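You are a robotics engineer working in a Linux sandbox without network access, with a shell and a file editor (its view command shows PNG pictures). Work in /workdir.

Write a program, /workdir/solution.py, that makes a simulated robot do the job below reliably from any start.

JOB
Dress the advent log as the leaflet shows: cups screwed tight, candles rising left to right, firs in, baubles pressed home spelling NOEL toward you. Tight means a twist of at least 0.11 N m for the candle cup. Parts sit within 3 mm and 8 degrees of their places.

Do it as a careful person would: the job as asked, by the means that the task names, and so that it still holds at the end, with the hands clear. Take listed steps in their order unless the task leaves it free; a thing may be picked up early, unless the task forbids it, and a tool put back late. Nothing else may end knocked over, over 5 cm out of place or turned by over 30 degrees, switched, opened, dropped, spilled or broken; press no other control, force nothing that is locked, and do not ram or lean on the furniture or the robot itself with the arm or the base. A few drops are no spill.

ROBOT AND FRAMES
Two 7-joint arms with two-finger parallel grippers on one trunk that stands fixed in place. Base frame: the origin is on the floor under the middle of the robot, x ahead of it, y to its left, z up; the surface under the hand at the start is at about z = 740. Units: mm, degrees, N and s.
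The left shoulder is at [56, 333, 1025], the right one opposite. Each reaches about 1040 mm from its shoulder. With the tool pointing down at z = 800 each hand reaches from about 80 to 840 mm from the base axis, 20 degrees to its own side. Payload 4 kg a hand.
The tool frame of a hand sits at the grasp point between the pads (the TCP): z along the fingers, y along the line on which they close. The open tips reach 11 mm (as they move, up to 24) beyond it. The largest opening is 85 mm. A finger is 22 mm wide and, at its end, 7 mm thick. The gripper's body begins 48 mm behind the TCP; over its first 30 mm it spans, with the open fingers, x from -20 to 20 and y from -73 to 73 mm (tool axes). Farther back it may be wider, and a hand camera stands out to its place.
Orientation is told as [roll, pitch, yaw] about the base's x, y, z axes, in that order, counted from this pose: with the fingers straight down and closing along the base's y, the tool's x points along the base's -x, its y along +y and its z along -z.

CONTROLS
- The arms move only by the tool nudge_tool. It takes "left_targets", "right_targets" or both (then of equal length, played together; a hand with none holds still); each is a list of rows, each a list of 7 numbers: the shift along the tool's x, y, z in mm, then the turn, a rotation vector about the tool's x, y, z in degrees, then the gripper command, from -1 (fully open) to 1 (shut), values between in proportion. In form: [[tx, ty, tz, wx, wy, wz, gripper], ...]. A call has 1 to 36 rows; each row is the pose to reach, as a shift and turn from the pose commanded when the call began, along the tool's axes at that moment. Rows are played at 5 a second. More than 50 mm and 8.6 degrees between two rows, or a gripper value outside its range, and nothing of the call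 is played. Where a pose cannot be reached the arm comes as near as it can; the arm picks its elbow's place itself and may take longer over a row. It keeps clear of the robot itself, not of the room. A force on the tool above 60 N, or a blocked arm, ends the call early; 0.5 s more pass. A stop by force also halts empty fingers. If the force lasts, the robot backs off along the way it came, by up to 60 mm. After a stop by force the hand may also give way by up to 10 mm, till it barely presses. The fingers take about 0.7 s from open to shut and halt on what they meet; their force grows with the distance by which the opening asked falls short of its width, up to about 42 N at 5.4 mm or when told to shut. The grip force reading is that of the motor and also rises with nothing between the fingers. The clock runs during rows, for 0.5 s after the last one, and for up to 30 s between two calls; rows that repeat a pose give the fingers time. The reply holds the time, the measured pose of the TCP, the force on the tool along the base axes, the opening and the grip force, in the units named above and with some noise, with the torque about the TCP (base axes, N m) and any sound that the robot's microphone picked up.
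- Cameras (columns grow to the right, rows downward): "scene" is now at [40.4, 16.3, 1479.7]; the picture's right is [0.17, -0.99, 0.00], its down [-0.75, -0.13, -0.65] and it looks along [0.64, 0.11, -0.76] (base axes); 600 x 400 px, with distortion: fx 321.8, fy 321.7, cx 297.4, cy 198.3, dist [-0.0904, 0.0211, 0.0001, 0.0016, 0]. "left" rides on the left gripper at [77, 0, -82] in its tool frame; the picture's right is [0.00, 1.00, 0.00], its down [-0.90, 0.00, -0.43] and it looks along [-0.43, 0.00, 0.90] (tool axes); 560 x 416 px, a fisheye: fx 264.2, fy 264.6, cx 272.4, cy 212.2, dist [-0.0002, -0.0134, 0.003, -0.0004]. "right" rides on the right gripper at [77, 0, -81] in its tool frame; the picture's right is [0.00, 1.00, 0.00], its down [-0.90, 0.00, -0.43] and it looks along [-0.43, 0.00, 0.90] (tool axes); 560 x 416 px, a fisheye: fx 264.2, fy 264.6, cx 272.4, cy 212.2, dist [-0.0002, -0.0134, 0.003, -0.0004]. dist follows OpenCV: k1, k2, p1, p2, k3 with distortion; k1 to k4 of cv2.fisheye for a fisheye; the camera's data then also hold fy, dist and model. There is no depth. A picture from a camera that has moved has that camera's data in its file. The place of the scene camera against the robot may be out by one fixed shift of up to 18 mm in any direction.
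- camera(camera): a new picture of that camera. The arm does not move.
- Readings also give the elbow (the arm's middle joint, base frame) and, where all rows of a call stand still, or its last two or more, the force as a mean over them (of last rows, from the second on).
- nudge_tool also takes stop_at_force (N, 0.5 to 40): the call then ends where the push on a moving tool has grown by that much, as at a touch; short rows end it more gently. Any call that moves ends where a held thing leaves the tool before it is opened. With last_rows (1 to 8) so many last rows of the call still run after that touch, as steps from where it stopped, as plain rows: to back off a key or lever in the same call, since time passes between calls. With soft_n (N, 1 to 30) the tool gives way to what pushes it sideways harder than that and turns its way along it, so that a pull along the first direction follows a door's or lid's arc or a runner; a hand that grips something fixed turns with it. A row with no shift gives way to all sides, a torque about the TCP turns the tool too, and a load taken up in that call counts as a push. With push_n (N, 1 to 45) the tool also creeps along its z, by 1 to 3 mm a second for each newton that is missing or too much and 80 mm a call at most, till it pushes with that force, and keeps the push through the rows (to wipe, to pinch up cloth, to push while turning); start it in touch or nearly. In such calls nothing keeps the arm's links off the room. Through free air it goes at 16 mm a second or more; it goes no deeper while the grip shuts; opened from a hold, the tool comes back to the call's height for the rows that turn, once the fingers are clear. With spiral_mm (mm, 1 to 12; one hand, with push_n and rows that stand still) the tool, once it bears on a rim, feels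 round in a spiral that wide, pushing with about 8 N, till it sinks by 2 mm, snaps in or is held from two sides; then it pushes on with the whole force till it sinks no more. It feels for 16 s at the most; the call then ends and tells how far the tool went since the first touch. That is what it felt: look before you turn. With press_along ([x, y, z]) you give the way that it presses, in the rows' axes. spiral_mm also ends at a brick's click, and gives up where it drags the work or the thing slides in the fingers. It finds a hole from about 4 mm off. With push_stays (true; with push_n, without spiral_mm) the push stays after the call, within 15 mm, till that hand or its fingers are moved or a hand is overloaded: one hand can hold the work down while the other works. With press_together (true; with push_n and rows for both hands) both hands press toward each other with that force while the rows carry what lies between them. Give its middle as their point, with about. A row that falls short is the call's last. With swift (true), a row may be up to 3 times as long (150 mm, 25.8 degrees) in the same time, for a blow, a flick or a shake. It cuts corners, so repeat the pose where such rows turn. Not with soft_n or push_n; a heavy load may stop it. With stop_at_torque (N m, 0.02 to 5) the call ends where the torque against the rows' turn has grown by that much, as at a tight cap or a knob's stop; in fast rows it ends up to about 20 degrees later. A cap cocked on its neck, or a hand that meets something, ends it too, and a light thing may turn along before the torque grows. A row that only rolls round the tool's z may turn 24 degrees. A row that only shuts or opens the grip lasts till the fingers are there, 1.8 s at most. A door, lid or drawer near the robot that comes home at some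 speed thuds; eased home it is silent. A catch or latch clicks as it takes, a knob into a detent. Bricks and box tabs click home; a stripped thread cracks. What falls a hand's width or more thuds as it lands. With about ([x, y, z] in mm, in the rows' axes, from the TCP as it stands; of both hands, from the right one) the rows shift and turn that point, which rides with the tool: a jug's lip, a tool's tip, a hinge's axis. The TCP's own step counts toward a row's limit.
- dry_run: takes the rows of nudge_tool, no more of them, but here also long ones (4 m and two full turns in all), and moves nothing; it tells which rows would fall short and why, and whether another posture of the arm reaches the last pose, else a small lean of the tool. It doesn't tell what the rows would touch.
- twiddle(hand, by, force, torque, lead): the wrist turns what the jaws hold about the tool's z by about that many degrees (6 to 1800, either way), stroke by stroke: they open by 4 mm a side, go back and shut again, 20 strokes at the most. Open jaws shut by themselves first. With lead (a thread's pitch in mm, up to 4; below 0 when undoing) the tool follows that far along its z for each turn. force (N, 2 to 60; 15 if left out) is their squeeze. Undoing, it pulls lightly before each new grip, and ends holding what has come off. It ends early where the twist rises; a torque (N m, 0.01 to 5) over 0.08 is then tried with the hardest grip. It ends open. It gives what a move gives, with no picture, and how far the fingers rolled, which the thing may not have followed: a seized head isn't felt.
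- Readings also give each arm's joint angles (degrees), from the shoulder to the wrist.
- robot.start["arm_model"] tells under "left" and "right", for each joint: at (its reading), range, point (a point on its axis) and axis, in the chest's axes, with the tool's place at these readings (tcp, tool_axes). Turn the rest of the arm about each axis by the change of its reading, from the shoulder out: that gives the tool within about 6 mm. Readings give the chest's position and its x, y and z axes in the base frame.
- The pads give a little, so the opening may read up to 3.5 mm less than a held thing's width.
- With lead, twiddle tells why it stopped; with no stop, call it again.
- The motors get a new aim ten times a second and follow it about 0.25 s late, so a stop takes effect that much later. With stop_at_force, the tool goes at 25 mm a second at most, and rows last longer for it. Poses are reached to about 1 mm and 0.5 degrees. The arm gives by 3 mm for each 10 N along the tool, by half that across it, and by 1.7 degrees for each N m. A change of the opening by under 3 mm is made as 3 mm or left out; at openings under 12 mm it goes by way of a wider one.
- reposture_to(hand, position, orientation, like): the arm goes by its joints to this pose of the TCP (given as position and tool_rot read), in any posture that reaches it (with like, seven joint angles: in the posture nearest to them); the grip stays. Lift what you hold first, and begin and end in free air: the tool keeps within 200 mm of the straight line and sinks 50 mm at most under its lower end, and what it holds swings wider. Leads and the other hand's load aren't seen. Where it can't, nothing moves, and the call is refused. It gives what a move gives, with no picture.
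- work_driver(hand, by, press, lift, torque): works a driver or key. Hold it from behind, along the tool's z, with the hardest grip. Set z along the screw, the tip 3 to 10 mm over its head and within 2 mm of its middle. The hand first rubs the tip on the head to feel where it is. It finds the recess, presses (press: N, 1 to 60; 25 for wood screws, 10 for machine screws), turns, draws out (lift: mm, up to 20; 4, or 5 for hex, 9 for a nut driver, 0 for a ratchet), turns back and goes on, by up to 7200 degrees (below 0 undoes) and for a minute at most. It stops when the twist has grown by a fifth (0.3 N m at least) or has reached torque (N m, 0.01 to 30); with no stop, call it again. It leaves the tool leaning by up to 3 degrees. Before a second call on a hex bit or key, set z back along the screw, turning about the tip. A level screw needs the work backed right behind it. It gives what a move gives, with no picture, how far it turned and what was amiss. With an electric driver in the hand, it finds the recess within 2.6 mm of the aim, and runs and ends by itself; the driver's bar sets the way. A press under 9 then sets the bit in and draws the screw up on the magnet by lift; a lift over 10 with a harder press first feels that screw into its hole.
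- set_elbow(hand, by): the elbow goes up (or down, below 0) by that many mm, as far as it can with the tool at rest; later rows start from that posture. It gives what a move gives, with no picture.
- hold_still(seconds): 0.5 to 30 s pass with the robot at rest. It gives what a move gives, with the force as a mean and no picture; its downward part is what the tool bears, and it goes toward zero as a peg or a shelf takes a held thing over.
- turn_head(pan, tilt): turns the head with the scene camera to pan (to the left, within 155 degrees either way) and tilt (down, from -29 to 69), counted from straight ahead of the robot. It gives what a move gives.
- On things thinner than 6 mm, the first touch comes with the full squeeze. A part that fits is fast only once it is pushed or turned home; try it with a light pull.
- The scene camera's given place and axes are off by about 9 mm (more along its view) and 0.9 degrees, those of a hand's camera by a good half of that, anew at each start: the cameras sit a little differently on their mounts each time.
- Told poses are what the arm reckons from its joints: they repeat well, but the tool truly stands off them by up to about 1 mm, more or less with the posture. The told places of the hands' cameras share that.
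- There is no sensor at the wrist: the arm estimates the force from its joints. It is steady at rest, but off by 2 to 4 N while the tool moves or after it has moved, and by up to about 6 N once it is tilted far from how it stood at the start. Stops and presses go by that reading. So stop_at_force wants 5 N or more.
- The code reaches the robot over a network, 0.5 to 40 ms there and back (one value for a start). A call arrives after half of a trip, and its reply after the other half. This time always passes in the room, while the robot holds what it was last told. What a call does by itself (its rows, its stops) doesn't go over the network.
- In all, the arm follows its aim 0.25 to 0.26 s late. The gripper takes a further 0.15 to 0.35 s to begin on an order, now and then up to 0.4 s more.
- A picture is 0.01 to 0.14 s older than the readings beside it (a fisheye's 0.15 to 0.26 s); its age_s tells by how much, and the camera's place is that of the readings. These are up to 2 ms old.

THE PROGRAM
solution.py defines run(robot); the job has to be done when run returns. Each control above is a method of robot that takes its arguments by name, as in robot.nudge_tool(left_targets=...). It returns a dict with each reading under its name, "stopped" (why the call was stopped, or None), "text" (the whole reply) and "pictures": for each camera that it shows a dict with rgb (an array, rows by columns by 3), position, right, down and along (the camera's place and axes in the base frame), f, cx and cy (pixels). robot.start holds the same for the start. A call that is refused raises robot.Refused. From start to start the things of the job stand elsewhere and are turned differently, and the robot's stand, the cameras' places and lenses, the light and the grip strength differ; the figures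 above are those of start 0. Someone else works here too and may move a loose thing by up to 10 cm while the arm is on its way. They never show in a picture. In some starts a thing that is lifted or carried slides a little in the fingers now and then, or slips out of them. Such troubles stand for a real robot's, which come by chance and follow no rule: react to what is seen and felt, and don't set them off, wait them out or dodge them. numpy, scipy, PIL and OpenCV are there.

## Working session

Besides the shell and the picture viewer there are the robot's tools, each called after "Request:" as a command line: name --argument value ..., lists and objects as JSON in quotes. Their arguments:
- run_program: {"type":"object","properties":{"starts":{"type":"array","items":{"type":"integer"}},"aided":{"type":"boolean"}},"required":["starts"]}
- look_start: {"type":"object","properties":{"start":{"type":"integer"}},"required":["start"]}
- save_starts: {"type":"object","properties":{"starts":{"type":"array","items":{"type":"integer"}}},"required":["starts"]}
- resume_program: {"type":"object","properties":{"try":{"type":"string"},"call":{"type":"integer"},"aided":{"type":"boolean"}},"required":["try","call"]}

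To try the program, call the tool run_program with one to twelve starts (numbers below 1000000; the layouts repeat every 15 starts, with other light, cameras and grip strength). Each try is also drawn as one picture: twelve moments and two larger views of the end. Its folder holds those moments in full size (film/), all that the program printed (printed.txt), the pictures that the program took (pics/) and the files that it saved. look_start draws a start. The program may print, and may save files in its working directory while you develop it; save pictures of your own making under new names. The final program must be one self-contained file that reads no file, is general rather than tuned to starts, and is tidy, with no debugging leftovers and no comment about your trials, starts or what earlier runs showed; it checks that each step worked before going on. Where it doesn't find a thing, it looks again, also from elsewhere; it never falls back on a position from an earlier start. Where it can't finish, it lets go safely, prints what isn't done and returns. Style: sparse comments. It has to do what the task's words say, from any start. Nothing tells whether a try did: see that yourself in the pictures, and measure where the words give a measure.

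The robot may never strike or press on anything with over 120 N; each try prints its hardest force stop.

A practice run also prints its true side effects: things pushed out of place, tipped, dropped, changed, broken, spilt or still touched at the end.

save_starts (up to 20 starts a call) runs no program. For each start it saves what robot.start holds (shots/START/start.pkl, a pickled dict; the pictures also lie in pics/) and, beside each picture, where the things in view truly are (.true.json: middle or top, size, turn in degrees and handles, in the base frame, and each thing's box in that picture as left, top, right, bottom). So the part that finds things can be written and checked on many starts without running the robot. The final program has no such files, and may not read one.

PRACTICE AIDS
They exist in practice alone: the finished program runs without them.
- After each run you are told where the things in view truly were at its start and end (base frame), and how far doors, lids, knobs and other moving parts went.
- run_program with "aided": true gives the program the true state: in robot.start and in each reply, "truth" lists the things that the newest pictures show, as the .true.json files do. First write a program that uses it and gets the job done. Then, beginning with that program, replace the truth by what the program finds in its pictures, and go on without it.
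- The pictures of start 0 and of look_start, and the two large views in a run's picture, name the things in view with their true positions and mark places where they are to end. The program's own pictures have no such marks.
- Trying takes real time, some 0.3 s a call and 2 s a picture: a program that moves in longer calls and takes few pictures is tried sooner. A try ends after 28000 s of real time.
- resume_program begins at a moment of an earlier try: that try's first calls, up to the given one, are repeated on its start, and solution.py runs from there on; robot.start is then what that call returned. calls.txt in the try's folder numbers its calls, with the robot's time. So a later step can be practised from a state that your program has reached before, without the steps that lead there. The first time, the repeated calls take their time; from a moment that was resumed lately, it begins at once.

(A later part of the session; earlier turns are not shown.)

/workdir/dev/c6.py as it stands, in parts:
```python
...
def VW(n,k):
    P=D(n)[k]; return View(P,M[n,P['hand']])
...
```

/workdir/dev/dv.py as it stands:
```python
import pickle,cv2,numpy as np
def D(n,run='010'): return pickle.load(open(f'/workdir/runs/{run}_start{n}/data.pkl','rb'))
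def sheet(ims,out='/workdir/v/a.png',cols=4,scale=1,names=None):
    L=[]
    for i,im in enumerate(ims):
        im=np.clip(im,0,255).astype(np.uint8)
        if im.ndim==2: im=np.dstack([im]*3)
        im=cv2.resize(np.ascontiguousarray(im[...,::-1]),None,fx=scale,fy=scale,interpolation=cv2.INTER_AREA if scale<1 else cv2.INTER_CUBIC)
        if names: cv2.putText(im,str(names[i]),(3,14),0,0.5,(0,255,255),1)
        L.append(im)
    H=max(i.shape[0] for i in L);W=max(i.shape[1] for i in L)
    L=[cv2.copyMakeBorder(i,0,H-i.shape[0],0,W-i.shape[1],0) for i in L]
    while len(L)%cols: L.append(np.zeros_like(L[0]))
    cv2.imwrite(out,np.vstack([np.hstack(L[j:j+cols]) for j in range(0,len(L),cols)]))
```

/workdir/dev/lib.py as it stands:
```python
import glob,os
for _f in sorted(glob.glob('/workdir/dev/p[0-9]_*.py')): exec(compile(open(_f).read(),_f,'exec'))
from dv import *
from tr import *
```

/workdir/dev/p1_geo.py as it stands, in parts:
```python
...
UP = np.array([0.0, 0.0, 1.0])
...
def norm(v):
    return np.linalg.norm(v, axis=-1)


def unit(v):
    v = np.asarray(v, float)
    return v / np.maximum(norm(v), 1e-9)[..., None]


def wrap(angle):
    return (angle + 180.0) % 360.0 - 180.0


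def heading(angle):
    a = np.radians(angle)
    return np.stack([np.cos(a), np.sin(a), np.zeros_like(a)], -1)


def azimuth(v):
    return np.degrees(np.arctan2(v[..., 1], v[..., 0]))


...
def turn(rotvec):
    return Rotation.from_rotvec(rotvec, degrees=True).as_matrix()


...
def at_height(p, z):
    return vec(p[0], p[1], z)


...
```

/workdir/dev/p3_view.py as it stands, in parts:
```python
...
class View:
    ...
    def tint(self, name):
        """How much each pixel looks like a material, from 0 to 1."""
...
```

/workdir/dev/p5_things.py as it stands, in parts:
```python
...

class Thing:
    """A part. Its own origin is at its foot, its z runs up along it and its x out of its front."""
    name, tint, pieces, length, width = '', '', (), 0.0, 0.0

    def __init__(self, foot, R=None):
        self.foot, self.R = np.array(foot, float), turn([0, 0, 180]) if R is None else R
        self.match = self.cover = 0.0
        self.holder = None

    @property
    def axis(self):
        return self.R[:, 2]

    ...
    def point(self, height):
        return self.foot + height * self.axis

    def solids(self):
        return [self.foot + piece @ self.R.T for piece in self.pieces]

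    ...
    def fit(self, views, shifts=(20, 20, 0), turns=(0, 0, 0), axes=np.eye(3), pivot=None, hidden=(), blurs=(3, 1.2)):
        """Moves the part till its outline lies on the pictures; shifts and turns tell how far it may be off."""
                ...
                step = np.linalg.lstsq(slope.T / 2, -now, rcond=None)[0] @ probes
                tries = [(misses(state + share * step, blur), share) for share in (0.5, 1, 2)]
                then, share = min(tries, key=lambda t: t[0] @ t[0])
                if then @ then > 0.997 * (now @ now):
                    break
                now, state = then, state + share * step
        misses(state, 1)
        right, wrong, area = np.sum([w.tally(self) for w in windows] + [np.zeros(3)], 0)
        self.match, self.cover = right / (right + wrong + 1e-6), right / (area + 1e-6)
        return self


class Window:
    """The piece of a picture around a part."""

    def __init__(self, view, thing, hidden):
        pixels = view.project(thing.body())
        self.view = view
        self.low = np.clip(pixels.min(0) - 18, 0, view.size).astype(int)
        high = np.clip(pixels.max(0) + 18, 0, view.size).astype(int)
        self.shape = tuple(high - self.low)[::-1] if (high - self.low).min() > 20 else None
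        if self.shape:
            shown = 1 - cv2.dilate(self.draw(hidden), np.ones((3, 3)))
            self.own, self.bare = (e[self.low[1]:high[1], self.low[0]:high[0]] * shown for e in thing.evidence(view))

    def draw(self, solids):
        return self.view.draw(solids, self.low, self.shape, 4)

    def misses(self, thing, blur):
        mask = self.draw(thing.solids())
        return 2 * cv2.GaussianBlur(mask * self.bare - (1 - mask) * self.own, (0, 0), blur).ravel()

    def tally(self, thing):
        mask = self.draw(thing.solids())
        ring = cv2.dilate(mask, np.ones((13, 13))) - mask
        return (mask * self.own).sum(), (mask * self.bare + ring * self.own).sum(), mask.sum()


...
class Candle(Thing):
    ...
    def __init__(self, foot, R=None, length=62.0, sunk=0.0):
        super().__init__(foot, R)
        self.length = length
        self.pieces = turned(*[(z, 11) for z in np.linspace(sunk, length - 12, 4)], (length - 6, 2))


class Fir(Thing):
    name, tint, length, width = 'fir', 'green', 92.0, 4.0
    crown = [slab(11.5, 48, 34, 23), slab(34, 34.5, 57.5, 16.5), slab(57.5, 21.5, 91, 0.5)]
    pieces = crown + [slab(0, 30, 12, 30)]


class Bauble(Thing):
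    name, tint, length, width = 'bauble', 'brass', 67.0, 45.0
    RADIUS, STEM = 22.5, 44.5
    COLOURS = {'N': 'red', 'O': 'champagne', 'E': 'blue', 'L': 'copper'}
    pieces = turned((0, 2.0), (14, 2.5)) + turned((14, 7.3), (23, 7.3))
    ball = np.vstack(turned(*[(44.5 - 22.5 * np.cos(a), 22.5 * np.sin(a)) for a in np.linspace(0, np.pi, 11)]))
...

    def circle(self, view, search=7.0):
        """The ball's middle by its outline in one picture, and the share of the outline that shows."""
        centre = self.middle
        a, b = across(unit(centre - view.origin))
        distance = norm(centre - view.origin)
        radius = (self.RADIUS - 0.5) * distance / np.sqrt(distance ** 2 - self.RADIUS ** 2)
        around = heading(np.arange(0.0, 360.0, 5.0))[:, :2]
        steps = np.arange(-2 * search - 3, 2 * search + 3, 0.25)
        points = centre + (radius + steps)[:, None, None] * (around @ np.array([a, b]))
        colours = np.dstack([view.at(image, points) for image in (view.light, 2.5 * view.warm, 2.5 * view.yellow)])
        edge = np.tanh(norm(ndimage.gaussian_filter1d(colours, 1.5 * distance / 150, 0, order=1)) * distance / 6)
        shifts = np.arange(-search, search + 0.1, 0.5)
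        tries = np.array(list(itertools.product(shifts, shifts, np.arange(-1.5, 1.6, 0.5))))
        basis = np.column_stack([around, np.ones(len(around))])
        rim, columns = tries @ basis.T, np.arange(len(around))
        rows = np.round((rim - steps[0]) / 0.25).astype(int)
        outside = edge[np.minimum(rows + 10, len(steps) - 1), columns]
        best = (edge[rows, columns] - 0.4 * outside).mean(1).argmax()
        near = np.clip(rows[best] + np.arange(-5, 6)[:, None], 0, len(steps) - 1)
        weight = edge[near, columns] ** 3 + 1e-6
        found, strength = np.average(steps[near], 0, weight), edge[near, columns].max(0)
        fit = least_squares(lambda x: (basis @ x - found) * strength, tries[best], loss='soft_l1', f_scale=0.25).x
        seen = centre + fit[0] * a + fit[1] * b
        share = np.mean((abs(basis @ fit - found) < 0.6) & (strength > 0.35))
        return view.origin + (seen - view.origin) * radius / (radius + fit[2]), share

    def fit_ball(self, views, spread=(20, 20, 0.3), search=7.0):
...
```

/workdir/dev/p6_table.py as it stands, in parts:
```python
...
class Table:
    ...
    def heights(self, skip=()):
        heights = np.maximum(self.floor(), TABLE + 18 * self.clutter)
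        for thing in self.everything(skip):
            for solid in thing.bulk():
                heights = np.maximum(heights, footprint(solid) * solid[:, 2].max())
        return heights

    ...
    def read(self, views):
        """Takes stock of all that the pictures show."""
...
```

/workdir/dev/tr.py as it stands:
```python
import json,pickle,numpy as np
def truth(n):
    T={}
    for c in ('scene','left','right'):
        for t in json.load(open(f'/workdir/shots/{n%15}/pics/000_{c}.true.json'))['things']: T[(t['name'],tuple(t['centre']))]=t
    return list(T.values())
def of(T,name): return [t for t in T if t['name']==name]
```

View /workdir/v/a.png

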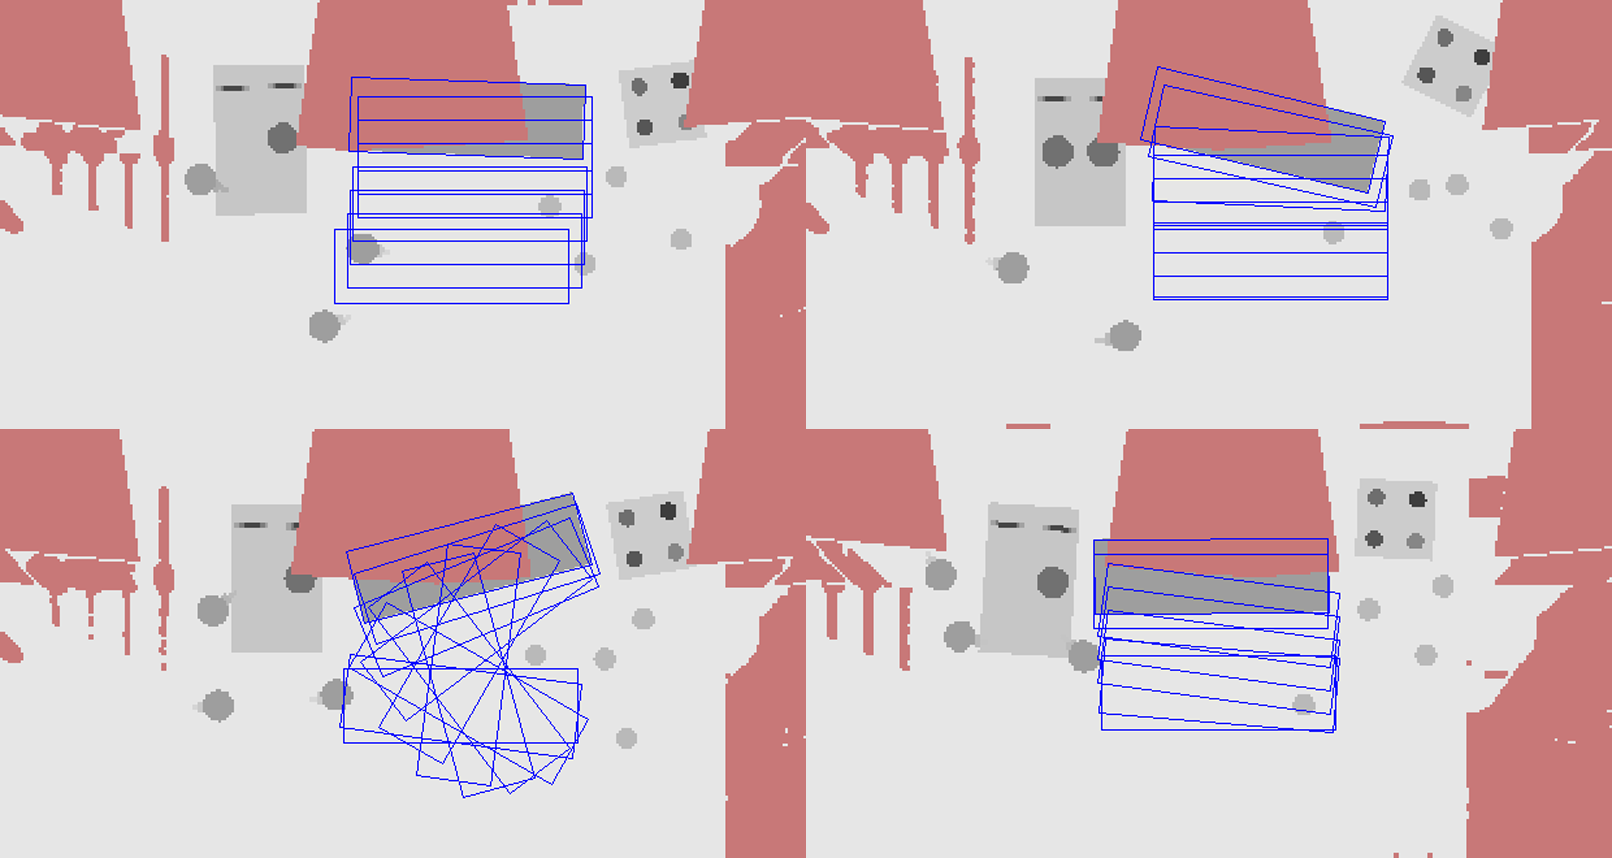

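```bash
cd /workdir/dev; python3 - <<'E'
s=open('p5_things.py').read()
s=s.replace('''class Thing:
''','''# Strokes of the letters and numerals, as (mm to the right, mm up from their middle).
GLYPHS = {
    'N': [[(-6.4, -9.5), (-6.4, 9.7)], [(-9, 9.7), (-4.9, 9.7), (6.2, -9), (6.5, 9.7)], [(4, 9.7), (9, 9.7)]],
    'O': [[(7.8 * np.cos(a), 9.7 * np.sin(a)) for a in np.linspace(0, 2 * np.pi, 17)]],
    'E': [[(6.3, 4), (6.3, 7.2), (-8, 7.2)], [(-4.1, 7.2), (-4.1, -13.5), (7, -13.5), (8, -7)],
          [(-4.1, -2.5), (3.7, -2.5)], [(3.7, 1), (3.7, -6)]],
    'L': [[(-8, 9.7), (-0.5, 9.7)], [(-4.2, 9.7), (-4.2, -10), (6.5, -10), (8, -4)]],
    '1': [[(-4.5, 6), (0.5, 8.5), (0.5, -9)], [(-4, -9), (4.5, -9)]],
    '2': [[(-5, 5), (-2.5, 8.5), (2, 8.5), (3.7, 4.5), (2, 0), (-5, -8), (5, -8)]],
    '3': [[(-4.5, 6.5), (-1, 8.8), (2.7, 6.5), (2, 2.5), (-1, 1), (3.3, -1.5), (3.8, -5.5), (0, -9), (-5, -7.5)]],
    '4': [[(2, -9.5), (2, 8.5), (-6, -4), (6, -4)]],
}


class Thing:
''',1)
s=s.replace('''class Window:''','''    def read_front(self, views):
        """Turns the part's front to where its letter or numeral is seen; returns how well that matched."""
        height, glyph = self.label()
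        spins, rises = np.meshgrid(np.arange(-180.0, 180.0), np.arange(-11.0, 11.1, 0.5))
        radius = self.girth(height + rises)
        points = self.foot + (heading(spins) * radius[..., None] + (height + rises)[..., None] * UP) @ self.R.T
        normals = unit(points - self.hub(height + rises))
        near = slice(180 - 42, 180 + 43)
        flat = np.dstack([radius * np.sin(np.radians(spins)), rises])[:, near]
        line = np.vstack([np.linspace(a, b, 25) for stroke in GLYPHS[glyph] for a, b in zip(stroke, stroke[1:])])
        wanted = np.exp(-(norm(flat[:, :, None] - line).min(-1) / 1.3) ** 2)
        scores = np.zeros(360)
        for view in views:
            ink = view.at(self.ink(view), points)
            weight = np.clip(3 * np.sum(normals * unit(view.origin - points), -1) - 0.9, 0, 1)
            for i in range(360):
                w, seen = (np.roll(image, 180 - i, 1)[:, near] for image in (weight, ink))
                if w.mean() > 0.45:
                    a, b = wanted - np.average(wanted, weights=w), seen - np.average(seen, weights=w)
                    match = (w * a * b).sum() / np.sqrt((w * a * a).sum() * (w * (b * b + 0.003)).sum())
                    scores[i] = max(scores[i], match)
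        if scores.max() > self.LEGIBLE:
            self.R = self.R @ turn([0, 0, scores.argmax() - 180])
        return scores.max()


class Window:''').replace('''(right + wrong + 1e-6), right / (area + 1e-6)
        return self


    def read_front''','''(right + wrong + 1e-6), right / (area + 1e-6)
        return self

    def read_front''')
s=s.replace('''    name, tint, pieces, length, width = '', '', (), 0.0, 0.0
''','''    name, tint, pieces, length, width = '', '', (), 0.0, 0.0
    LEGIBLE = 0.45
''')
s=s.replace('''(length - 6, 2))
''','''(length - 6, 2))

    def label(self):
        return self.length - 31.5, str(self.LENGTHS.index(self.length) + 1)

    def girth(self, heights):
        return np.full_like(heights, 11)

    def hub(self, heights):
        return self.point(heights[..., None])

    def ink(self, view):
        return np.clip(np.exp(view.logs[..., 1]), 0, 0.8)
''')
s=s.replace('''    def circle(self''','''    def label(self):
        return self.STEM + 4.5, self.letter

    def girth(self, heights):
        return np.sqrt(self.RADIUS ** 2 - (heights - self.STEM) ** 2)

    def hub(self, heights):
        return self.middle

    def ink(self, view):
        return view.tint('red') if self.letter == 'O' else np.clip(np.exp(view.logs.min(-1)), 0, 0.9)

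    def circle(self''')
open('p5_things.py','w').write(s)
E
cat > c11.py <<'E'
from lib import *
from c6 import VW
import time
for n in (16,19,20,28):
    d=D(n); T=d['T']; t0=time.time()
    for i,t in enumerate(of(T,'letter bauble')):
        if t['tilt']<5:
            V=VW(n,f'bau{i}s'); th=Bauble(at_height(t['centre'],790.5),'N' if i==0 else 'E').fit_ball([V]); s=th.read_front([V]); print(th.letter,'%.2f'%s,round(wrap(azimuth(th.front)-t['yaw']+90),1),end='; ')
    for k in ('crack','crack2'):
      V=VW(n,k); C=of(T,'advent candle'); cs=[Candle(at_height(t['centre'],744),None,t['size'][2],12) for t in C]
      for th,t in zip(cs,C):
        th.fit([V],(3,3,0),hidden=[s for o in cs if o is not th for s in o.solids()]); s=th.read_front([V]); print(th.label()[1],'%.2f'%s,round(wrap(azimuth(th.front)-t['yaw']+90),1),end='; ')
    print(round(time.time()-t0,1))
E
python3 c11.py
```

```text
N 0.78 0.0; 1 0.53 0.0; 2 0.33 -8.0; 3 0.64 1.0; 4 0.64 3.0; 1 0.39 -8.0; 2 0.44 -8.0; 3 0.49 1.0; 4 0.60 2.0; 0.5
N 0.75 0.0; E 0.80 -1.0; 1 0.51 0.0; 2 0.36 27.0; 3 0.59 0.0; 4 0.58 1.0; 1 0.50 -1.0; 2 0.32 27.0; 3 0.35 27.0; 4 0.58 2.0; 0.5
N 0.74 0.0; 1 0.48 0.0; 2 0.34 -10.0; 3 0.68 2.0; 4 0.56 2.0; 1 0.44 -10.0; 2 0.18 -10.0; 3 0.22 -10.0; 4 0.51 1.0; 0.4
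N 0.77 1.0; 1 0.56 -1.0; 2 0.27 3.0; 3 0.72 0.0; 4 0.62 1.0; 1 0.46 -1.0; 2 0.39 3.0; 3 0.40 3.0; 4 0.57 0.0; 0.4
```

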